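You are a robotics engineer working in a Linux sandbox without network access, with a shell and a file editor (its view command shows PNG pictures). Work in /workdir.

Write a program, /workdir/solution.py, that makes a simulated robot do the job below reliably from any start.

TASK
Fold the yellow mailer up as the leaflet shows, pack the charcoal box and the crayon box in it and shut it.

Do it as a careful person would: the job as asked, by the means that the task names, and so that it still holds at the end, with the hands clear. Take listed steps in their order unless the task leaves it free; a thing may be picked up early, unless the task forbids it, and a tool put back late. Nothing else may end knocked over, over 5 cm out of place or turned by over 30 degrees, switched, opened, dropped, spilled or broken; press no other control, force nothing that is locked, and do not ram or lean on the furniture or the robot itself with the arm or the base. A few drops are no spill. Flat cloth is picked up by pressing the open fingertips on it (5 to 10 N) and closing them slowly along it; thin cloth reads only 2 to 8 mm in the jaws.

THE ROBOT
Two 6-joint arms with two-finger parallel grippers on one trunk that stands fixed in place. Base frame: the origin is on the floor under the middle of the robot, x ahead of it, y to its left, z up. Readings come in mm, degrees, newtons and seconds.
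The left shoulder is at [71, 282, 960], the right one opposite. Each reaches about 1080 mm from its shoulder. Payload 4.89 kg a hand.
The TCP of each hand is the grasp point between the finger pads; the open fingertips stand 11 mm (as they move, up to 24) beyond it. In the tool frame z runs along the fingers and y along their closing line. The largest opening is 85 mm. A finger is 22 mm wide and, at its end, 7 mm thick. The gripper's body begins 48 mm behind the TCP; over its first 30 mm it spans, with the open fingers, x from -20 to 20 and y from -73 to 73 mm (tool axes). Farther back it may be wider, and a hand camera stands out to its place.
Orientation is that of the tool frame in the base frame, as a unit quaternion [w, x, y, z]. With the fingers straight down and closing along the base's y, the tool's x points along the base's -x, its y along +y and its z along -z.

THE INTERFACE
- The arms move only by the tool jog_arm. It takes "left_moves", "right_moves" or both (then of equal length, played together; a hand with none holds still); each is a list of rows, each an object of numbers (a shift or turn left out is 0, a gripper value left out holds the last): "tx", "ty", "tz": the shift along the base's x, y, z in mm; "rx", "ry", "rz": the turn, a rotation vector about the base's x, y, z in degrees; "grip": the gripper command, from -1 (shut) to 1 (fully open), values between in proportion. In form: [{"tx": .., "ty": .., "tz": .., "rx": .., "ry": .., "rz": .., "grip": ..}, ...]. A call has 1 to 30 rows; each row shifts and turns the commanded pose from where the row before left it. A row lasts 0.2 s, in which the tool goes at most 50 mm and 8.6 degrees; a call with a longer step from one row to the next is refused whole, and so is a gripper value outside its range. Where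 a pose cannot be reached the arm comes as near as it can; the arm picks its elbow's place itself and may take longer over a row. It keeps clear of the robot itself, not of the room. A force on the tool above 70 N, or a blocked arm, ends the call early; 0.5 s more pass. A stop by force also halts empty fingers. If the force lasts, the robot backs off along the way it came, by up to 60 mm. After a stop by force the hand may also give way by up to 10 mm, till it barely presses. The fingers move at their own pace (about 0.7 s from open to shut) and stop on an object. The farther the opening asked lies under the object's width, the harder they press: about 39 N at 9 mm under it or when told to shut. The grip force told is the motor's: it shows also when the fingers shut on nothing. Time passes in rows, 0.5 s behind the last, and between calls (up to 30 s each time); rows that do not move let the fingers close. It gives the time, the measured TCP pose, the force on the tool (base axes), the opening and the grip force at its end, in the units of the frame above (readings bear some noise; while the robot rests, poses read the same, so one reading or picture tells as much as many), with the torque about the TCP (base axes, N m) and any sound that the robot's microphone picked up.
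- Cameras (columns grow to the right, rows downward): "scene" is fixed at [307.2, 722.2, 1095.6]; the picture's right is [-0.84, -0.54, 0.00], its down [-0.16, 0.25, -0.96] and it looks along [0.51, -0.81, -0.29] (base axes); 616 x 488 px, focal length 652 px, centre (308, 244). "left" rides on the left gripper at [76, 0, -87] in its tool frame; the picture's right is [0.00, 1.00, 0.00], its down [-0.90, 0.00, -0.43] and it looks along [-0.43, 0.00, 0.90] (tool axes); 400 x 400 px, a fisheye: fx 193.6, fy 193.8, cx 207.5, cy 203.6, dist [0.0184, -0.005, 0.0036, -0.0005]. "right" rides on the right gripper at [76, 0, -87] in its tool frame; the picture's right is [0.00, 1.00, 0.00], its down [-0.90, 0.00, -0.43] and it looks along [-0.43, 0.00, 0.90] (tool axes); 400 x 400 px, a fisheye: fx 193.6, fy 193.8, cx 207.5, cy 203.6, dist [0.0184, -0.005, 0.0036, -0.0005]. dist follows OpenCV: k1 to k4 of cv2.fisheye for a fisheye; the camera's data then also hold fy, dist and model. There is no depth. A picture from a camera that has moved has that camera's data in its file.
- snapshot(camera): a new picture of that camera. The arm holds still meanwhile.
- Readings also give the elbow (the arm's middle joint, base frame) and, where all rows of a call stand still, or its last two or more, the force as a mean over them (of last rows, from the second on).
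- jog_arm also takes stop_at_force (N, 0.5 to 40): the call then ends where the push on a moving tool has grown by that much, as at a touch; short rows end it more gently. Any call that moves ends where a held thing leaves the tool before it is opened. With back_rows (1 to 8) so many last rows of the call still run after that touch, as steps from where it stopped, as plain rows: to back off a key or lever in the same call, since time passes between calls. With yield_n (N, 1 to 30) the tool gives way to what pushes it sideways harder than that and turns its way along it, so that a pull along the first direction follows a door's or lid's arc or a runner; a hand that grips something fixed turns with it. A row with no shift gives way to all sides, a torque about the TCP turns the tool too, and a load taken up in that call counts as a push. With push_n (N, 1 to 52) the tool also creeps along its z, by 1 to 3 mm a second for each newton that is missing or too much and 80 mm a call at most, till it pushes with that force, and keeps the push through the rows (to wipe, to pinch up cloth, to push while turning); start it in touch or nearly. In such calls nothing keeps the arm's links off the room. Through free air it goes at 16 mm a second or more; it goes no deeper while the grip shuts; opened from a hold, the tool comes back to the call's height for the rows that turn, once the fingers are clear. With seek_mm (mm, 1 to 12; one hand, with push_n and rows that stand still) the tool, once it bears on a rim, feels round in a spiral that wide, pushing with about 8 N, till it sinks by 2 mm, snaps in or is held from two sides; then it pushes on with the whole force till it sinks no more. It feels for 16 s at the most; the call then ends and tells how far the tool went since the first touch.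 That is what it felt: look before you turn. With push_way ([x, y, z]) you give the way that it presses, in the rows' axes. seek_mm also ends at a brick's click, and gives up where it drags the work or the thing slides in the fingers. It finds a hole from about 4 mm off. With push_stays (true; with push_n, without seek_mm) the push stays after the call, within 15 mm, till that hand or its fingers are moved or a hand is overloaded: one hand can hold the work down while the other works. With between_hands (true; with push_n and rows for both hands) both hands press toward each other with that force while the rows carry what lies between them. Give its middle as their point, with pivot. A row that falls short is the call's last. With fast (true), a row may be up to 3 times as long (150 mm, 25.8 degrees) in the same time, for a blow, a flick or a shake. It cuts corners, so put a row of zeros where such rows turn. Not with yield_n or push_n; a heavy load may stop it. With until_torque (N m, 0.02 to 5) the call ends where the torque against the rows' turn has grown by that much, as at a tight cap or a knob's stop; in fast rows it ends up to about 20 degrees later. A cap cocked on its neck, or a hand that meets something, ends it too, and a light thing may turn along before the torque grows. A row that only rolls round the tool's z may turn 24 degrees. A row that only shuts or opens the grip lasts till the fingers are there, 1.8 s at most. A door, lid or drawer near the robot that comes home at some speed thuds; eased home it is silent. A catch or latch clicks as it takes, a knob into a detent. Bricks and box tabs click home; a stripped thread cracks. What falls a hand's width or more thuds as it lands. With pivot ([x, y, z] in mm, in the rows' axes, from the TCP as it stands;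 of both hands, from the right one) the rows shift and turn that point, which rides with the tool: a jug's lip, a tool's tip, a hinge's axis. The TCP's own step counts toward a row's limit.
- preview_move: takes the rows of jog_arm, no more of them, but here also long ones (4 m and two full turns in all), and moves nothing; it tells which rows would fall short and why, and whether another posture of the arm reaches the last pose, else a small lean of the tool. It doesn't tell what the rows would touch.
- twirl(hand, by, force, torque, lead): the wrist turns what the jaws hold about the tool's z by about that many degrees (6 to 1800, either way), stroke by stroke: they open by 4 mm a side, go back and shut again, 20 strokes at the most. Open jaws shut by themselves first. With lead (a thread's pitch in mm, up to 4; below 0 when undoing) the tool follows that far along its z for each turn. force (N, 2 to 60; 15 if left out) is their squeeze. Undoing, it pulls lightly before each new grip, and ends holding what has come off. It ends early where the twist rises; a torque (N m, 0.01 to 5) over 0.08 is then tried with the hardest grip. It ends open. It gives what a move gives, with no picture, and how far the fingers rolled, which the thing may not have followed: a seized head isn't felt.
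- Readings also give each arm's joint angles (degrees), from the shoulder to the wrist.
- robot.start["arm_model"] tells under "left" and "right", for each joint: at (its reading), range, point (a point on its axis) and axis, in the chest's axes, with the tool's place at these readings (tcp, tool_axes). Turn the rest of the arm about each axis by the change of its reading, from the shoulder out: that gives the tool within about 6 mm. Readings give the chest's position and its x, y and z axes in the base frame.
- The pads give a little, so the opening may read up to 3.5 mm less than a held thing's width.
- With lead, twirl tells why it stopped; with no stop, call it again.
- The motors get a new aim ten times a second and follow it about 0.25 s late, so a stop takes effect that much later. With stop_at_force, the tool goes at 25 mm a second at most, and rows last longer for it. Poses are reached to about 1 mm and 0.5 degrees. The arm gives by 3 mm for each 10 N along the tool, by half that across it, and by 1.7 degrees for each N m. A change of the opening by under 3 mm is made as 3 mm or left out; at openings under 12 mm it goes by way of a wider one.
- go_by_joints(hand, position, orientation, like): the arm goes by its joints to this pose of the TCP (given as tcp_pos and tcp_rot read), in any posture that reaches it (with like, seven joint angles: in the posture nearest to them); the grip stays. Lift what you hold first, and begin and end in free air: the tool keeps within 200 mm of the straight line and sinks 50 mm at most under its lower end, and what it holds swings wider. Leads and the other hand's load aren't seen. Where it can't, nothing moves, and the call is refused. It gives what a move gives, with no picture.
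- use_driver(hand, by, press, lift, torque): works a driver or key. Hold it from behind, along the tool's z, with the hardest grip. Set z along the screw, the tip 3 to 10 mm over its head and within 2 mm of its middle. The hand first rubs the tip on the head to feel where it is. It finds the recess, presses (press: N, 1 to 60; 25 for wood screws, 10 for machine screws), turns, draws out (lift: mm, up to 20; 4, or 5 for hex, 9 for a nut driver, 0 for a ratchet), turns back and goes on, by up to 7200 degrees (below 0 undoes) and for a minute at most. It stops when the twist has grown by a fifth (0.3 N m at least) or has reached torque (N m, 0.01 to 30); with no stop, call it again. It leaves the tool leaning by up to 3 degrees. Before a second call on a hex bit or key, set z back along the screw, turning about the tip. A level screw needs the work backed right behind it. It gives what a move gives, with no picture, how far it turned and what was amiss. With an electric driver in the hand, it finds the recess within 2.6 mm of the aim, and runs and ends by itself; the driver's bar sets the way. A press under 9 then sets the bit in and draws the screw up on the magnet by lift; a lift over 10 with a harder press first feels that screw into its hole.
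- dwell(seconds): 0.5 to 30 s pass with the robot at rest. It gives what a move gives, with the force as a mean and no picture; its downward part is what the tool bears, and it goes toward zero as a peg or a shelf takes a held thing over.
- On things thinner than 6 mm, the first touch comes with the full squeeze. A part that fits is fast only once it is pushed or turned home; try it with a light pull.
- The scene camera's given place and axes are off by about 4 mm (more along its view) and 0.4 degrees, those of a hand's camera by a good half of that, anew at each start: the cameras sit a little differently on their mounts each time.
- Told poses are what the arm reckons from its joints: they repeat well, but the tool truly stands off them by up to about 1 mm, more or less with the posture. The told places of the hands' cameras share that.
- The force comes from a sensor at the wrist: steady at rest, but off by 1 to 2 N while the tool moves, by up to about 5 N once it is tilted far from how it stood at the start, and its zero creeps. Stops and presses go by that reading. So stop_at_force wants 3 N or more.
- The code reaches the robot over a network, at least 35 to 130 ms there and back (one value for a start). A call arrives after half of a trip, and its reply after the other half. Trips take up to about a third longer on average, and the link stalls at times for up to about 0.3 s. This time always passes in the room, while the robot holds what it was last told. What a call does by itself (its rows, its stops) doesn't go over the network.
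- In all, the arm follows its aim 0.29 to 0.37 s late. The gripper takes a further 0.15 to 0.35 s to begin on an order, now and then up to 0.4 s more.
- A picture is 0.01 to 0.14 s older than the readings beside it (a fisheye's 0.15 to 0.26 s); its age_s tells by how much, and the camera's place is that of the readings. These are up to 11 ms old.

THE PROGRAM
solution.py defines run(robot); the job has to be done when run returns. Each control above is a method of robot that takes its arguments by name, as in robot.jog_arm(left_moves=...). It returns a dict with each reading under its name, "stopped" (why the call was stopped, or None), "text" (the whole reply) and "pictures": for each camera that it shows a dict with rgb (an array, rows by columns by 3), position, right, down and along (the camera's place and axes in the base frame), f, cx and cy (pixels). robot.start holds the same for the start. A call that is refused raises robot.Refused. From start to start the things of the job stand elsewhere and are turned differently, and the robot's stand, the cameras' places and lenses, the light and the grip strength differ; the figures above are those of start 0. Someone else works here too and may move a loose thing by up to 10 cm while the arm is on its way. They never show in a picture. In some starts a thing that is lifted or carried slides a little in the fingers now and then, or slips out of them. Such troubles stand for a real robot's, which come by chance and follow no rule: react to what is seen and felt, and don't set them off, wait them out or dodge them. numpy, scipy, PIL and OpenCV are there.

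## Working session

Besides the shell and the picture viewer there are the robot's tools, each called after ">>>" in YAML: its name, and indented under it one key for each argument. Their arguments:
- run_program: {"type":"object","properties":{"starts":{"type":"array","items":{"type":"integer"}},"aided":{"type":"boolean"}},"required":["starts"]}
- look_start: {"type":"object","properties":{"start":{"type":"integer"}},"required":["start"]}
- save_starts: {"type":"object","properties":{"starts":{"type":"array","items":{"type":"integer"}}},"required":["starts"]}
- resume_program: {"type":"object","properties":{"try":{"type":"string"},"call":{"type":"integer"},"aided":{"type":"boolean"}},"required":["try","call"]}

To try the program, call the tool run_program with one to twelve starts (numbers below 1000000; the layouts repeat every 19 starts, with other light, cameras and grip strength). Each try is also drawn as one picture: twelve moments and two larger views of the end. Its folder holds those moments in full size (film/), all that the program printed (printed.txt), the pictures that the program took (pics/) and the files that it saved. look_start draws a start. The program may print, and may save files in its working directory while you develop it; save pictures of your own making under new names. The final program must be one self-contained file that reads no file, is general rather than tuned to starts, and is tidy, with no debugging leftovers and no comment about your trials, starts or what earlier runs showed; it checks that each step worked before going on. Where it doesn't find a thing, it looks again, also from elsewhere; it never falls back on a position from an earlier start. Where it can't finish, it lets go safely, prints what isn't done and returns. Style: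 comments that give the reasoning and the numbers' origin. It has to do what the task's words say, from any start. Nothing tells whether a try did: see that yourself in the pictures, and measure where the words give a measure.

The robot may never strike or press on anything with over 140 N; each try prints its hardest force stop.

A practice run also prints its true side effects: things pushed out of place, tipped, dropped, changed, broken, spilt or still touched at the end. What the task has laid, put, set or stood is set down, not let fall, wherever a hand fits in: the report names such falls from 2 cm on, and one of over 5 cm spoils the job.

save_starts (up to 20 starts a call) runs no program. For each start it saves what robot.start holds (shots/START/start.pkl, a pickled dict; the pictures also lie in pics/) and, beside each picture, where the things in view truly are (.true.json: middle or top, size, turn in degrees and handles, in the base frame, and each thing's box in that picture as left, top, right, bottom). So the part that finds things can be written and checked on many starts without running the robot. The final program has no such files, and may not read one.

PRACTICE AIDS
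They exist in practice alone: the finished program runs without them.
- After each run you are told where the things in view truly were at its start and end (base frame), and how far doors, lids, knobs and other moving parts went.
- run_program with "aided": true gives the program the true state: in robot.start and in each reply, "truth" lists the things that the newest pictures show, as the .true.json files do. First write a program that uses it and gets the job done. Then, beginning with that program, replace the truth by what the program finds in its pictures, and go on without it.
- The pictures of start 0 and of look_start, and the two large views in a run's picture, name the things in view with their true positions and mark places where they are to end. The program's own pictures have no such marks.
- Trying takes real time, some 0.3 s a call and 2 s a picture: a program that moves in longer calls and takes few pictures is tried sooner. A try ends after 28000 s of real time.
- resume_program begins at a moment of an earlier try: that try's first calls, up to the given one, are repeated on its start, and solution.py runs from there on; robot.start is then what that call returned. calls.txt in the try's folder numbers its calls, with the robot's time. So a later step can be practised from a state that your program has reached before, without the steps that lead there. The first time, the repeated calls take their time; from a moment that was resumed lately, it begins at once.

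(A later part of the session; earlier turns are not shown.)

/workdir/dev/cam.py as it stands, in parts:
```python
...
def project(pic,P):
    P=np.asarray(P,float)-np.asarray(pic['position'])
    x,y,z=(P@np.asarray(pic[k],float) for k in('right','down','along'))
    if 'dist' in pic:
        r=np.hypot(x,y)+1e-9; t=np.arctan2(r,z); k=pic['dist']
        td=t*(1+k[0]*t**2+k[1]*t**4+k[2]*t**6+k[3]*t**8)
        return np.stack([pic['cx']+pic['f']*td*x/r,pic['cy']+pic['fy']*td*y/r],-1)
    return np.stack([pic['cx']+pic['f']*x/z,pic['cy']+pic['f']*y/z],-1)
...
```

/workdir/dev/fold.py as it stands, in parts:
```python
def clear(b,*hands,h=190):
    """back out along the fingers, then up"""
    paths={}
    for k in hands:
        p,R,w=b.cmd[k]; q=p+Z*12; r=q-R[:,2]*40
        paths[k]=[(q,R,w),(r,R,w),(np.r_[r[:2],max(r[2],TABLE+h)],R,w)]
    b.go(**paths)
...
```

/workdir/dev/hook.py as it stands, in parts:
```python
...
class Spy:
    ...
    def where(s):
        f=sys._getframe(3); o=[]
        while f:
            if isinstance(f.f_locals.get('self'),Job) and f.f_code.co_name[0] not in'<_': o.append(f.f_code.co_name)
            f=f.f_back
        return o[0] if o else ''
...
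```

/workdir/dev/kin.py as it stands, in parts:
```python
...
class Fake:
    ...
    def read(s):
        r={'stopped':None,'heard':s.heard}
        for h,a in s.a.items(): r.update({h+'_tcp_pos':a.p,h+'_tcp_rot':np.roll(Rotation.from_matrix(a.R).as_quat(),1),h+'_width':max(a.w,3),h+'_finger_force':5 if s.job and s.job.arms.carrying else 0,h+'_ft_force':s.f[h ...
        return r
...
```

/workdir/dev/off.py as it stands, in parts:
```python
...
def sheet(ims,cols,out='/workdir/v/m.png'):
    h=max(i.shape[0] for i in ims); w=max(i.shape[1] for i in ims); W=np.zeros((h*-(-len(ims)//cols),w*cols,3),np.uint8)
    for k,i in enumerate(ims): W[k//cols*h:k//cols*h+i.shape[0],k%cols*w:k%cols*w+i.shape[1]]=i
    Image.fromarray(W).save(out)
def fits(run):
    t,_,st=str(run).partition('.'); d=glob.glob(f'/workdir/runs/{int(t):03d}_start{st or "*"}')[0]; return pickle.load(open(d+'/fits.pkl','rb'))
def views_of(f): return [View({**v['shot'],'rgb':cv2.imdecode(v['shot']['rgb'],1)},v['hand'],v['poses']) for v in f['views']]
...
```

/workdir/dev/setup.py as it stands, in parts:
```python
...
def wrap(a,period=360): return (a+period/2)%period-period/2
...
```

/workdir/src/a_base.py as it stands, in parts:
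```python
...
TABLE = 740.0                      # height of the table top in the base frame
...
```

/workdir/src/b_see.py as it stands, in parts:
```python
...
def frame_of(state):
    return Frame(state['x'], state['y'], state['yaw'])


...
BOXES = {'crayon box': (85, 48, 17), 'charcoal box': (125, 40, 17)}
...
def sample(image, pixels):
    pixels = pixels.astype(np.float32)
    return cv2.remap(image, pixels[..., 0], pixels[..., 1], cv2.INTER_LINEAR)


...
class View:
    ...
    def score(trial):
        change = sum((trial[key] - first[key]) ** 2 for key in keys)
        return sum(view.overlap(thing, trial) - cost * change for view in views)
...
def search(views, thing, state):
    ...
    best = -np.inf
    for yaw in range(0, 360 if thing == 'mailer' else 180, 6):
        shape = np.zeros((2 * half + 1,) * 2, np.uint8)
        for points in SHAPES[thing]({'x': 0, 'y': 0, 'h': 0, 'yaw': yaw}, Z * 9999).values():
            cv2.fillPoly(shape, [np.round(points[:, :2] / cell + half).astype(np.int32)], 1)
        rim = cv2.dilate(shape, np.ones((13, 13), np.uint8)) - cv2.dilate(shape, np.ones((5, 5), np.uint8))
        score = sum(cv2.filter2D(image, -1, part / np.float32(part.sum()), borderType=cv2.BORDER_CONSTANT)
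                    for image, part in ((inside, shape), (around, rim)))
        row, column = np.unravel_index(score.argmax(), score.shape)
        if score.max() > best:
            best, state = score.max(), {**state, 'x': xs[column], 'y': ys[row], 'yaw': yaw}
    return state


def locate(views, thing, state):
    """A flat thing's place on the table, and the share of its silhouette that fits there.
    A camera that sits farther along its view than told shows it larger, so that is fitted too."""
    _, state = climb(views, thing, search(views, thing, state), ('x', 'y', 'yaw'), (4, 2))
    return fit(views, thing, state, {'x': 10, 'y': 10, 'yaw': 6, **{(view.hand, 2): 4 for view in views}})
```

```bash
cd /workdir && grep -n "=====\|FIT\|AGAIN\|SETBACK" runs/048_start2/log.txt | tail -30; cat runs/048_start2/printed.txt; ls runs/048_start2 shots | head -60; cat dev/faults.py; cat dev/evalm.py
```

```text
194:   FIT mailer 0.92 652.3,-3.8,270.1 err 0.3,-1.8,0.1 Lfe=85(-6) Lo=26(-36) Lt=3(+2) Li=19(+1)
195:===== 8 roll in the left wall 168
225:   FIT mailer 0.78 653.4,-2.0,269.6 err 0.4,1.0,0.6 Lfe=83(-7) Lo=88(-1) Lt=82(-2) Li=97(+1)
226:===== 9 raise the right side 197
235:   FIT mailer 0.93 653.6,-1.9,268.8 err 1.6,0.1,-0.2 Lfe=83(-7)
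251:   FIT mailer 0.87 654.4,-0.5,268.5 err 1.4,1.5,-0.5 Lfe=83(-7) Ro=27(-32) Rt=2(+1) Ri=14(-3)
252:===== 10 roll in the right wall 220
278:   FIT mailer 0.89 655.9,-0.5,269.2 err 0.9,0.5,-0.8 Lfe=83(-7) Rfe=84(-6) Ro=90(+1) Rt=82(+2) Ri=97(-2)
279:===== 11 pack the crayon box 245
292:   FIT mailer 0.84 654.5,-0.9,269.4 err 0.5,1.1,-0.6 Lfe=84(-6) Rfe=84(-6)
296:   FIT crayon 0.99 691.4,-380.6,0.2 err 0.4,-0.6,0.2
314:   FIT mailer 0.84 654.4,-0.9,269.4 err 0.4,1.1,-0.6 Lfe=84(-5) Rfe=84(-6)
318:===== 12 pack the charcoal box 280
322:   FIT charco 0.44 539.7,377.5,90.1 err -144.3,-77.5,-88.9
328:   FIT charco 0.73 1053.6,179.0,91.5 err 369.6,-276.0,-87.5
330:--- SETBACK the left hand fell 116 mm short
341:   FIT mailer 0.83 654.3,-0.9,269.5 err 0.3,1.1,-0.5 Lfe=84(-5) Rfe=84(-5)
349:   FIT charco 1.00 1054.6,178.7,93.3 err 370.6,-276.3,-85.7
350:--- AGAIN pack the charcoal box
352:--- SETBACK the left hand fell 118 mm short
363:   FIT mailer 0.84 654.5,-0.8,269.5 err 0.5,1.2,-0.5 Lfe=84(-6) Rfe=82(-7)
371:   FIT charco 1.00 1054.5,178.9,92.9 err 370.5,-276.1,-86.1
372:--- AGAIN pack the charcoal box
374:--- SETBACK the left hand fell 116 mm short
385:   FIT mailer 0.85 654.3,-0.9,269.5 err 0.3,1.1,-0.5 Lfe=84(-5) Lbe=82(-8) Rfe=83(-7)
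393:   FIT charco 1.00 1054.8,178.9,92.7 err 370.8,-276.1,-86.3
394:--- AGAIN pack the charcoal box
396:--- SETBACK the left hand fell 117 mm short
407:   FIT mailer 0.82 654.4,-0.9,269.5 err 0.4,1.1,-0.5 Lfe=84(-5) Lbe=81(-8) Rfe=83(-7)
415:   FIT charco 1.00 1054.3,178.7,92.3 err 370.3,-276.3,-86.7
STAGED lidabort0
While trying to pack the charcoal box: the left hand fell 116 mm short
While trying to pack the charcoal box: the left hand fell 118 mm short
While trying to pack the charcoal box: the left hand fell 116 mm short
While trying to pack the charcoal box: the left hand fell 117 mm short
Stopped, as could not pack the charcoal box. Not done: pack the charcoal box, fold in the left wing, fold in the right wing, shut the lid
calls 360 real 1192s step 12 again {12: 4}
runs/048_start2:
calls.txt
film.png
fits.pkl
log.txt
marks.pkl
printed.txt
solution.py

shots:
0
1
10
11
12
13
14
15
16
17
18
2
3
33
4
5
6
7
8
9

# ======== staged mishaps for practising recovery (dev only) ========
import textwrap
def _variant(fn,*subs):
    src=textwrap.dedent(SOURCES[fn])
    for a,b in subs:
        assert a in src,a
        src=src.replace(a,b)
    g={}; exec(src,globals(),g); return g[fn]
def _once(fn,bad,when=lambda *a:True):
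    good=getattr(Job,fn); used=[]
    def f(job,*a):
        if not used and when(*a): used.append(1); SPY.say('--- STAGED',fn,a); return bad(job,*a)
        return good(job,*a)
    f.__name__=fn; setattr(Job,fn,f)
def _drop(name,*path):
    body=f"""arms.travel(s, hand(230, -35, 22), hand(185, -35, 84), {', '.join('hand(%s)'%p for p in path)}, speed=25, rest=1)
    arms.carrying = None; arms.grip(s, width + 10); arms.grip(s, width - 4); raise Slipped('staged')
    arms.travel(s, hand(230, -35, 22)"""
    _once('pack',_variant('pack',("arms.travel(s, hand(230, -35, 22)",body)),lambda n:n==name)
def _lid(flap):
    _once('shut_lid',_variant('shut_lid',("((50, 44), (65, 40), (80, 36), (95, 32), (105, 30), (118, 29))",f"[q for q in ((50, 44), (65, 40), (80, 36), (95, 32), (105, 30)) if q[0]<={flap}]"),("astride(lid, 118, 29)",f"astride(lid, {flap}, r)")))
def _shove(fn,side,by,turn):
    good=getattr(Job,fn)
    def bad(job,s):
        good(job,s); a=job.arms; h=-s; a.let_up(h); a.shift(h,-Z*18,speed=3,touch=12); a.shift(h,-Z*2); p,R,w=a.aim[h]
        a.move(h,(p+by,rot(Z,turn)@R,w),speed=8); a.bear_down(h,25)
    _once(fn,bad,lambda s:s==side)
FAULTS={
 'lid80':lambda:_lid(80), 'lid95':lambda:_lid(95),
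 'lidabort0':lambda:_once('shut_lid',_variant('shut_lid',("self.bend_flap()\n","self.bend_flap(); raise Blocked('staged')\n"))),
 'lidabort48':lambda:_once('shut_lid',_variant('shut_lid',("if arms.width(LEFT) > arms.aim[LEFT][2] + 8:","if flap == 80:"))),
 'lidabort66':lambda:_once('shut_lid',_variant('shut_lid',("width = arms.aim[LEFT][2]\n","raise Blocked('staged')\n"))),
 'crayon_front':lambda:_drop('crayon box','0,-35,84'), 'crayon_berth':lambda:_drop('crayon box','0,-35,84','0,v,84','0,v,60'),
 'crayon_wall':lambda:_drop('crayon box','100,-35,84'),
 'char_front':lambda:_drop('charcoal box','0,-35,84'), 'char_out':lambda:_drop('charcoal box','170,-35,84'),
 'char_wall':lambda:_drop('charcoal box','60,-35,84'),
 'shove':lambda:_shove('ears',LEFT,np.array([25,55,0.]),10),
}
_run2=run
def run(robot):
    m=[t for t in robot.start['truth'] if t['name']=='yellow mailer'][0]['centre']
    name=min(PLAN,key=lambda q:np.hypot(q[0]-m[0],q[1]-m[1]))[2]; print('STAGED',name)
    keep=dict(Job.__dict__); FAULTS[name]()
    try: _run2(robot)
    finally:
        for k in('pack','shut_lid','ears'): setattr(Job,k,keep[k])
"""evalm.py NAME... : replay the saved looks of whole runs through a variant of measure()"""
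import os; os.environ['OMP_NUM_THREADS']=os.environ['OPENBLAS_NUM_THREADS']='1'
exec(open('/workdir/dev/off.py').read()); cv2.setNumThreads(1)
from multiprocessing import Pool
def guesses_for(creases,step,truth):
    c=set(creases)
    def G(names,*gs): return [dict(zip(names,g)) for g in gs]
    if not c: return [{}]
    if 'back wall' in c: return G(('back wall','lid','right lid wing'),(82,0,3),(40,0,3),(0,0,17))
    if 'front wall' in c: return G(['front wall'],[82],[15])
    if 'tuck flap' in c: return G(('lid','tuck flap'),(91,88),(50,60),(55,0),(0,52),(0,0))
    sd=creases[0].split()[0]
    if 'ear' in creases[0]: return G([sd+' front ear',sd+' back ear'],(88,88),(88,5),(5,88),(5,5))
    if 'wing' in creases[0]: return G(creases,[95],[5])
    names=[f'{sd} {p}' for p in('outer wall','wall top','inner wall')]
    return G(names,(28,1,16),(0,0,10)) if step in(7,9) else G(names,(89.6,82,97),(50,40,72),(45,5,25))
exec(open('/workdir/dev/variants.py').read())
def one(arg):
    name,run=arg; out=[]; prev=None; mine=None; t0=time.process_time()
    for f in fits(run):
        if f['thing']!='mailer': continue
        if f['spread']['x']!=4: prev=mine=f['after']; continue
        creases=[k for k,v in f['spread'].items() if v==8]
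        state={k:(mine[k] if prev and k in prev and k in mine and prev[k]==v else v) for k,v in f['before'].items() if k not in creases}
        st,share=globals()[name](views_of(f),state,guesses_for(creases,f['step'],f['truth']))
        if f['share']>.6: prev=f['after']; mine=st if share>.6 else f['after']
        T=f['truth']; m=T['yellow mailer']
        out.append(dict(run=run,n=f['n'],step=f['step'],share=share,xy=np.hypot(st['x']-m['centre'][0],st['y']-m['centre'][1]),yaw=wrap(st['yaw']-m['yaw']),
            err={k:st[k]-T[k]['now'] for k in st if k in PANELS and k in T and T[k]['n']>=f['n']-3},creases=creases))
    return out,time.process_time()-t0
if __name__=='__main__':
    runs=[d.split('/')[-1].replace('_start','.') for r in os.environ.get('RUNS','039 041').split() for d in sorted(glob.glob(f'/workdir/runs/{r}_start*')) if not d.endswith('039_start6')]
    for name in sys.argv[1:]:
        with Pool() as p: res=p.map(one,[(name,r) for r in runs])
        R=[x for o,_ in res for x in o]
        print('==',name,len(R),'cpu/look %.1f'%(sum(t for _,t in res)/len(R)),'share min %.2f p10 %.2f'%(min(x['share'] for x in R),np.percentile([x['share'] for x in R],10)),'xy mean %.2f max %.1f'%(np.mean([x['xy'] for x in R]),max(x['xy'] for x in R)),'yaw max %.1f'%max(abs(x['yaw']) for x in R))
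        for x in R:
            bad={k:round(v) for k,v in x['err'].items() if abs(v)>14}
            if bad or x['share']<.66 or x['xy']>3.5: print('  ',x['run'],x['n'],x['step'],'%.2f %.1f'%(x['share'],x['xy']),bad)
```

```bash
cd /workdir && cat > /tmp/a.py <<'E'
exec(open('/workdir/dev/off.py').read())
F=[f for f in fits('48.2') if f['step']==12 and f['thing']!='mailer']
ims=[]
for f in F:
    print(f['n'],f['thing'],f['share'],{k:round(float(v),1) for k,v in f['after'].items() if not isinstance(k,tuple)},f['truth']['charcoal box']['centre'])
    for v in views_of(f):
        ims+=[v.shot['rgb'],(np.stack([v.looks['charcoal box'],v.wood,v.looks['mailer']],-1)*255).astype(np.uint8)]
sheet(ims[:12],4)
E
python3 /tmp/a.py
```

```text
283 charcoal box 0.4418604651162791 {'h': 0.0, 'x': 539.7, 'y': 377.5, 'yaw': 90.1} [684.0, 455.0, 748.0]
288 charcoal box 0.7333333333333333 {'h': 0.0, 'x': 1053.6, 'y': 179.0, 'yaw': 91.5} [684.0, 455.0, 748.0]
306 charcoal box 1.0 {'h': 0.0, 'x': 1054.6, 'y': 178.7, 'yaw': 93.3} [684.0, 455.0, 748.0]
324 charcoal box 1.0 {'h': 0.0, 'x': 1054.5, 'y': 178.9, 'yaw': 92.9} [684.0, 455.0, 748.0]
342 charcoal box 1.0 {'h': 0.0, 'x': 1054.8, 'y': 178.9, 'yaw': 92.7} [684.0, 455.0, 748.0]
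360 charcoal box 1.0 {'h': 0.0, 'x': 1054.3, 'y': 178.7, 'yaw': 92.3} [684.0, 455.0, 748.0]
```

View /workdir/v/m.png

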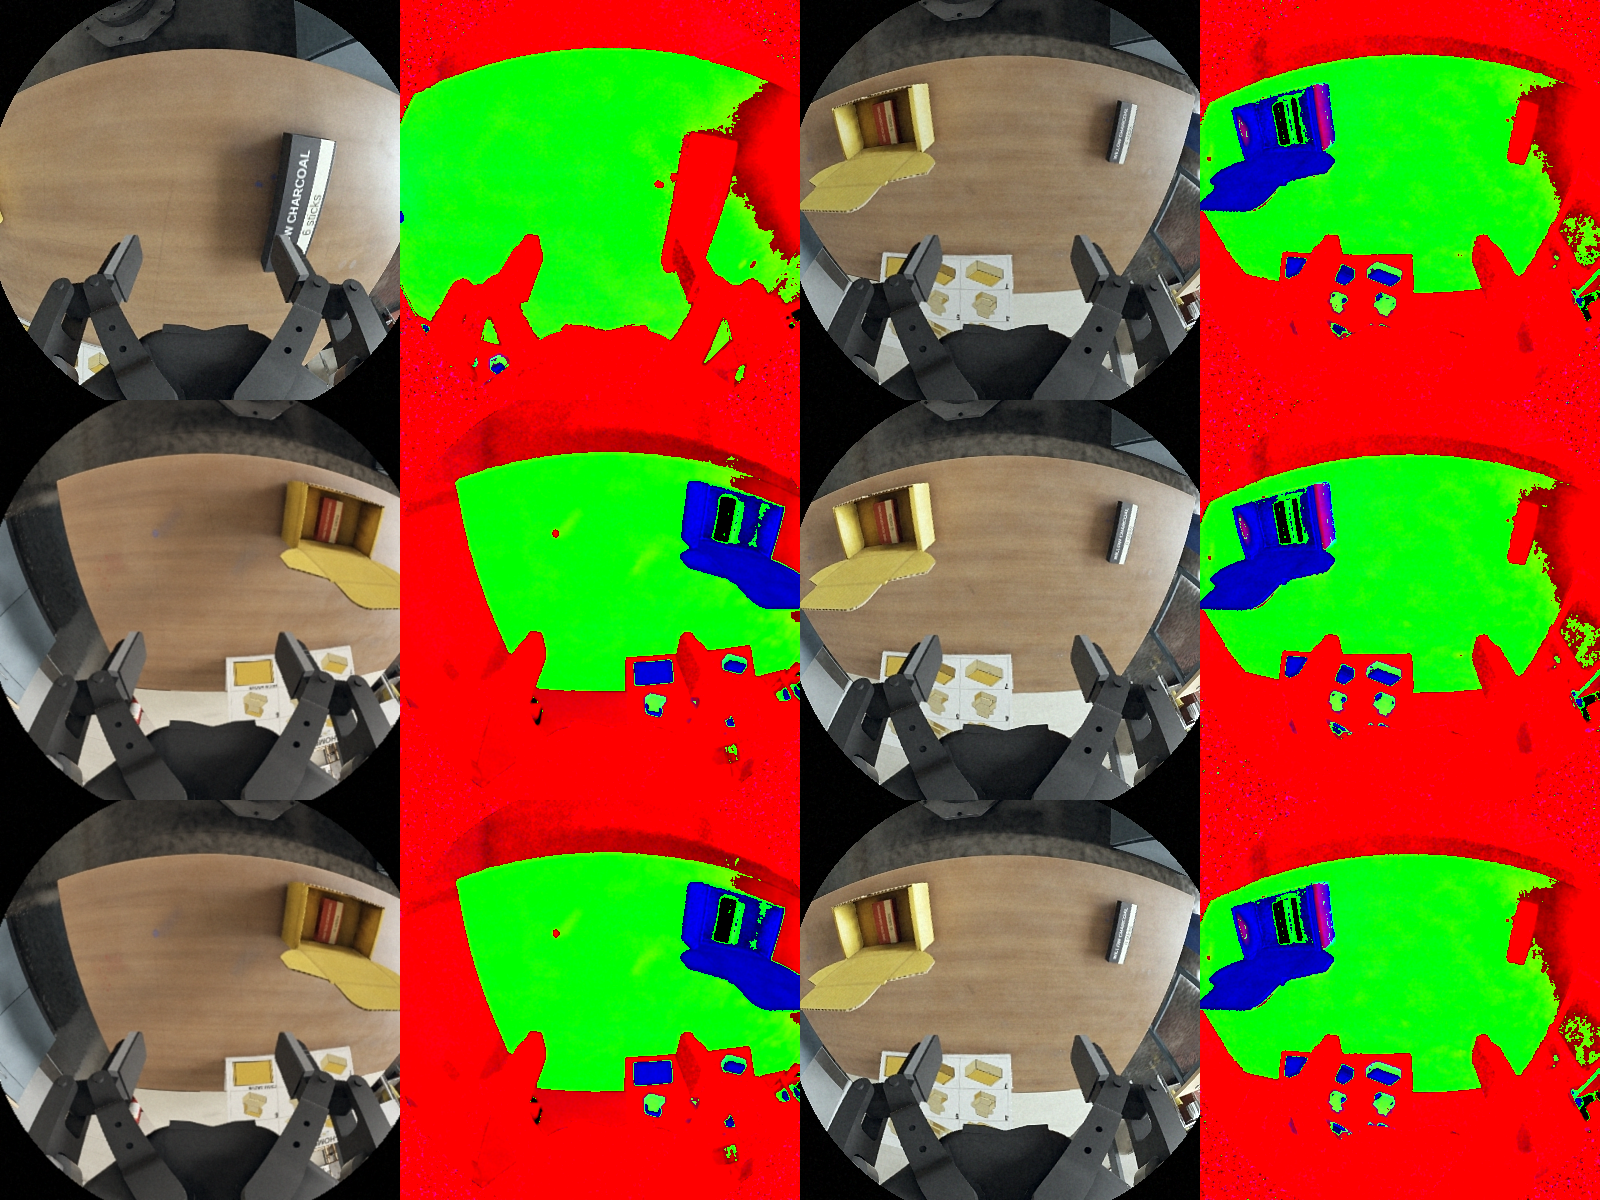

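```bash
cd /workdir && cp -r src src_v2 && cat > dev/evals.py <<'E'
"""evals.py [SRC]: replay all saved box searches; prints margin of the true place over the best false one"""
import os; os.environ['OMP_NUM_THREADS']=os.environ['OPENBLAS_NUM_THREADS']='1'
exec(open('/workdir/dev/off.py').read()); cv2.setNumThreads(1)
SRC=sys.argv[1] if len(sys.argv)>1 else 'src'
code=open(f'/workdir/{SRC}/b_see.py').read()
code=code.replace("        row, column = np.unravel_index(score.argmax()","        KEEP.append((xs,ys,score))\n        row, column = np.unravel_index(score.argmax()")
KEEP=[]; exec(code)
from multiprocessing import Pool
def one(run):
    out=[]
    for f in fits(run):
        if f['thing']=='mailer': continue
        T=f['truth'].get(f['thing']); a=f['after']
        if T and (T['tilt'] or T['centre'][2]>753 or T['centre'][2]<740): continue
        ref=(*T['centre'][:2],T['yaw']) if T else (a['x'],a['y'],a['yaw'])
        KEEP.clear(); V=views_of(f); st,share=locate(V,f['thing'],f['before'])
        xs,ys,_=KEEP[0]; S=np.max([k[2] for k in KEEP],0); near=np.hypot(*np.meshgrid(xs-ref[0],ys-ref[1]))
        false=np.where(near>90,S,-9); r,c=np.unravel_index(false.argmax(),S.shape)
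        out.append(dict(run=run,n=f['n'],step=f['step'],thing=f['thing'][:6],nv=len(V),eye=V[0].eye[2]-TABLE,true=bool(T),share=share,old=f['share'],err=np.hypot(st['x']-ref[0],st['y']-ref[1]),yaw=wrap(st['yaw']-ref[2],180),
            good=S[near<16].max() if (near<16).any() else -9,bad=false.max(),at=(int(xs[c]),int(ys[r])),ref=ref))
    return out
if __name__=='__main__':
    runs=[d.split('/')[-2].replace('_start','.') for d in sorted(glob.glob('/workdir/runs/0[3-9]*/fits.pkl')) if int(d.split('/')[-2][:3])>=39]
    with Pool() as p: R=[x for o in p.map(one,runs,1) for x in o]
    pickle.dump(R,open(f'/tmp/evals_{SRC}.pkl','wb'))
    for th in('crayon','charco'):
        r=[x for x in R if x['thing']==th]; m=np.array([x['good']-x['bad'] for x in r]); t=[x for x in r if x['true'] and x['err']<20 and x['eye']<220]
        print(th,len(r),'margin pct',np.percentile(m,(1,5,25,50)).round(2).tolist(),'share p5 %.2f'%np.percentile([x['share'] for x in r],5),'close err mean %.2f max %.1f yaw %.1f'%(np.mean([x['err'] for x in t]),max(x['err'] for x in t),max(abs(x['yaw']) for x in t)))
    for x in sorted(R,key=lambda x:x['good']-x['bad']):
        if x['good']-x['bad']<float(os.environ.get('M',.35)) or x['err']>8 or x['share']<.6:
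            print(x['run'],x['n'],x['step'],x['thing'],x['nv'],'eye %d'%x['eye'],'T' if x['true'] else '-','share %.2f(%.2f) err %.1f good %.2f bad %.2f'%(x['share'],x['old'],x['err'],x['good'],x['bad']),x['at'],'ref %d,%d'%x['ref'][:2])
E
nproc; time python3 dev/evals.py src_v2
```

```text
2
crayon 215 margin pct [0.67, 0.8, 1.12, 1.35] share p5 0.84 close err mean 1.75 max 4.8 yaw 0.7
charco 228 margin pct [-0.04, 0.09, 0.32, 0.43] share p5 0.67 close err mean 2.11 max 5.3 yaw 1.7
048.2 283 12 charco 1 eye 146 T share 0.44(0.44) err 163.8 good 0.83 bad 1.07 (544, 388) ref 684,455
048.3 19 1 charco 1 eye 148 T share 0.25(0.25) err 242.6 good 0.89 bad 0.98 (500, 340) ref 725,396
048.2 324 12 charco 2 eye 353 T share 1.00(1.00) err 462.0 good 1.14 bad 1.19 (1040, 176) ref 684,455
048.2 288 12 charco 2 eye 352 T share 0.73(0.73) err 461.3 good 1.14 bad 1.18 (1040, 180) ref 684,455
048.2 342 12 charco 2 eye 353 T share 1.00(1.00) err 462.2 good 1.15 bad 1.18 (1040, 176) ref 684,455
048.2 306 12 charco 2 eye 353 T share 1.00(1.00) err 462.2 good 1.16 bad 1.18 (1040, 176) ref 684,455
048.2 360 12 charco 2 eye 353 T share 1.00(1.00) err 462.0 good 1.15 bad 1.15 (1040, 176) ref 684,455
041.18 279 12 charco 1 eye 147 T share 1.00(0.98) err 1.0 good 1.19 bad 1.12 (540, 392) ref 686,380
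048.9 307 12 charco 2 eye 353 T share 0.53(0.53) err 1.3 good 1.24 bad 1.15 (492, -312) ref 621,175
044.28 22 1 charco 1 eye 147 - share 1.00(1.00) err 7.9 good 0.86 bad 0.77 (480, 296) ref 750,375
048.6 19 1 charco 1 eye 148 T share 0.99(0.99) err 1.9 good 1.14 bad 1.05 (504, 412) ref 688,355
041.10 19 1 charco 1 eye 148 T share 0.96(0.96) err 1.1 good 1.17 bad 1.08 (544, 408) ref 688,325
048.10 19 1 charco 1 eye 147 T share 0.96(0.96) err 1.2 good 1.16 bad 1.07 (544, 416) ref 688,325
044.29 288 12 charco 1 eye 148 - share 1.00(1.00) err 0.5 good 1.28 bad 1.17 (544, 388) ref 687,380
047.611 19 1 charco 1 eye 147 - share 0.94(0.94) err 0.0 good 1.04 bad 0.93 (504, 332) ref 578,390
041.7 19 1 charco 1 eye 147 T share 0.95(0.95) err 3.6 good 1.15 bad 1.03 (1004, 252) ref 793,324
047.713 286 12 charco 1 eye 147 - share 1.00(1.00) err 0.0 good 1.29 bad 1.18 (544, 380) ref 686,380
041.13 272 12 charco 1 eye 147 T share 1.00(1.00) err 0.6 good 1.24 bad 1.11 (544, 384) ref 689,380
048.10 288 12 charco 1 eye 147 T share 0.99(0.99) err 0.4 good 1.16 bad 1.03 (544, 400) ref 690,380
047.203 277 12 charco 1 eye 147 - share 0.98(0.98) err 0.0 good 1.26 bad 1.12 (544, 388) ref 687,379
039.6 19 1 charco 1 eye 147 T share 0.96(0.98) err 2.4 good 1.20 bad 1.06 (500, 416) ref 688,355
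044.28 19 1 charco 1 eye 147 - share 0.55(0.55) err 30.2 good 0.94 bad 0.80 (724, 372) ref 488,316
041.0 292 12 charco 1 eye 148 T share 1.00(1.00) err 1.1 good 1.28 bad 1.13 (544, 388) ref 690,380
044.19 296 12 charco 1 eye 147 - share 1.00(1.00) err 0.2 good 1.08 bad 0.91 (544, 392) ref 690,379
048.0 298 12 charco 1 eye 147 T share 1.00(1.00) err 1.0 good 1.30 bad 1.13 (544, 388) ref 690,380
041.17 19 1 charco 1 eye 148 T share 0.98(0.96) err 4.6 good 1.16 bad 0.99 (508, 324) ref 684,341
044.29 19 1 charco 1 eye 147 - share 0.98(0.96) err 0.5 good 1.28 bad 1.10 (544, 404) ref 688,328
047.101 19 1 charco 1 eye 148 - share 0.90(0.90) err 0.0 good 1.29 bad 1.09 (508, 364) ref 693,357
048.7 19 1 charco 1 eye 147 T share 0.95(0.95) err 3.2 good 1.25 bad 1.05 (1008, 252) ref 793,324
041.16 281 12 charco 1 eye 147 T share 1.00(1.00) err 1.7 good 1.28 bad 1.07 (544, 400) ref 690,379
039.2 288 14 charco 1 eye 147 T share 0.98(0.98) err 1.9 good 1.30 bad 1.08 (544, 384) ref 687,381
041.18 19 1 charco 1 eye 148 T share 0.98(0.89) err 2.2 good 1.06 bad 0.84 (556, 268) ref 699,319
044.21 281 12 charco 1 eye 146 - share 1.00(1.00) err 0.3 good 1.24 bad 1.02 (544, 384) ref 691,379
048.2 19 1 charco 1 eye 147 T share 0.66(0.66) err 3.7 good 1.22 bad 1.00 (1040, 188) ref 861,270
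039.2 19 1 charco 1 eye 147 T share 0.60(0.57) err 3.9 good 1.24 bad 1.00 (1048, 188) ref 861,270
047.611 22 1 charco 1 eye 148 - share 0.98(0.98) err 0.0 good 1.14 bad 0.90 (492, 468) ref 561,391
047.305 19 1 charco 1 eye 147 - share 0.85(0.85) err 0.0 good 1.29 bad 1.05 (1044, 224) ref 797,331
039.4 4 -1 charco 2 eye 352 T share 0.80(0.62) err 4.9 good 1.38 bad 1.13 (488, -164) ref 714,335
048.9 19 1 charco 1 eye 147 T share 0.83(0.83) err 3.6 good 1.21 bad 0.96 (504, 308) ref 671,371
044.22 28 1 charco 1 eye 234 - share 0.95(0.78) err 1.7 good 1.40 bad 1.14 (500, 480) ref 689,378
044.21 19 1 charco 1 eye 147 - share 0.94(0.89) err 1.2 good 1.27 bad 1.01 (1052, 204) ref 861,269
048.4 4 -1 charco 2 eye 352 T share 0.81(0.81) err 5.1 good 1.39 bad 1.13 (484, -164) ref 714,335
044.26 19 1 charco 1 eye 147 - share 0.84(0.84) err 0.6 good 1.30 bad 1.03 (1008, 252) ref 793,322
041.9 19 1 charco 1 eye 147 T share 0.86(0.78) err 2.9 good 1.27 bad 0.99 (500, 300) ref 671,371
047.917 4 -1 charco 2 eye 353 - share 0.70(0.70) err 0.0 good 1.43 bad 1.15 (968, 128) ref 831,260
044.26 275 12 charco 1 eye 147 - share 1.00(1.00) err 0.9 good 1.20 bad 0.91 (652, 552) ref 692,379
048.4 270 12 charco 1 eye 147 T share 1.00(1.00) err 2.4 good 1.11 bad 0.82 (660, 564) ref 690,379
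044.25 19 1 charco 1 eye 146 - share 0.80(0.70) err 1.8 good 1.36 bad 1.07 (504, 368) ref 688,358
047.33 28 1 charco 1 eye 234 - share 0.93(0.93) err 0.0 good 1.35 bad 1.04 (492, 588) ref 689,484
044.20 19 1 charco 1 eye 148 - share 0.96(0.96) err 0.4 good 1.17 bad 0.87 (1040, 220) ref 792,326
039.4 26 1 charco 1 eye 234 T share 0.95(0.86) err 2.4 good 1.40 bad 1.10 (496, 480) ref 690,379
044.22 19 1 charco 1 eye 147 - share 0.96(0.96) err 1.0 good 1.13 bad 0.82 (464, 432) ref 639,384
047.713 19 1 charco 1 eye 147 - share 0.98(0.98) err 0.0 good 1.38 bad 1.07 (544, 304) ref 691,328
047.815 19 1 charco 1 eye 148 - share 1.00(1.00) err 0.0 good 1.20 bad 0.89 (476, 388) ref 685,344
039.5 4 -1 charco 2 eye 352 T share 0.65(0.52) err 3.1 good 1.45 bad 1.14 (492, 188) ref 834,260
048.4 28 1 charco 1 eye 234 T share 0.96(0.96) err 1.4 good 1.42 bad 1.11 (492, 480) ref 690,379
048.11 295 12 charco 1 eye 147 T share 1.00(1.00) err 0.4 good 1.09 bad 0.78 (656, 564) ref 688,381
048.1 19 1 charco 1 eye 148 T share 0.97(0.97) err 1.8 good 1.19 bad 0.88 (1036, 228) ref 792,329
047.1019 19 1 charco 1 eye 147 - share 0.98(0.98) err 0.0 good 0.81 bad 0.49 (896, 312) ref 857,185
041.7 28 1 charco 1 eye 236 T share 0.96(0.78) err 3.6 good 1.47 bad 1.15 (496, 472) ref 689,379
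041.1 19 1 charco 1 eye 147 T share 0.99(0.99) err 1.9 good 1.19 bad 0.86 (1036, 228) ref 792,329
047.407 288 12 charco 1 eye 146 - share 1.00(1.00) err 0.0 good 1.25 bad 0.92 (656, 564) ref 691,380
041.15 283 12 charco 1 eye 147 T share 1.00(1.00) err 1.7 good 1.14 bad 0.81 (656, 552) ref 691,381
047.917 304 12 charco 1 eye 148 - share 1.00(1.00) err 0.0 good 1.14 bad 0.81 (652, 560) ref 693,379
048.9 310 12 charco 1 eye 148 T share 1.00(1.00) err 0.4 good 1.17 bad 0.84 (500, 240) ref 621,175
039.4 287 14 charco 1 eye 147 T share 1.00(1.00) err 1.7 good 1.13 bad 0.79 (664, 568) ref 690,379
048.5 4 -1 charco 2 eye 352 T share 0.65(0.65) err 3.4 good 1.47 bad 1.13 (484, 184) ref 834,260
041.17 28 1 charco 1 eye 234 T share 0.96(0.82) err 2.4 good 1.48 bad 1.13 (496, 476) ref 687,380
044.25 276 12 charco 1 eye 146 - share 0.98(0.73) err 9.2 good 1.31 bad 0.92 (656, 560) ref 679,379
041.12 4 -1 charco 2 eye 353 T share 0.60(0.52) err 5.5 good 1.60 bad 1.20 (1004, 172) ref 817,216
044.26 4 -1 charco 2 eye 353 - share 0.58(0.62) err 0.9 good 1.63 bad 1.12 (488, 312) ref 790,324
044.20 7 0 crayon 1 eye 147 - share 0.95(0.54) err 10.9 good 2.07 bad 1.09 (496, -200) ref 685,-245
048.11 4 -1 crayon 2 eye 352 T share 0.96(0.96) err 10.7 good 2.65 bad 1.62 (684, 392) ref 652,-408
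real	1m0.420s
user	1m56.923s
sys	0m0.812s
```

```bash
cd /workdir && cat > /tmp/a.py <<'E'
exec(open('/workdir/dev/off.py').read())
runs=[d.split('/')[-2].replace('_start','.') for d in sorted(glob.glob('/workdir/runs/04[478]*/fits.pkl'))]
ims=[]
for r in runs:
  for th in BOXES:
    for f in [f for f in fits(r) if f['thing']==th and f['step'] in(11,12) and f['share']>.9][:1]+[f for f in fits(r) if f['thing']==th][:1]:
        V=views_of(f); a=f['after']; v=min(V,key=lambda v:abs(v.eye[1]-a['y'])); F=frame_of(a)
        g=np.stack([*np.meshgrid(np.arange(-95,95),np.arange(-40,40)),np.full((80,190),17)],-1)@F.R.T+F.origin
        ims.append(sample(v.shot['rgb'],v.project(g,a)))
sheet(ims,8)
E
python3 /tmp/a.py
```

```text
(no output)
```

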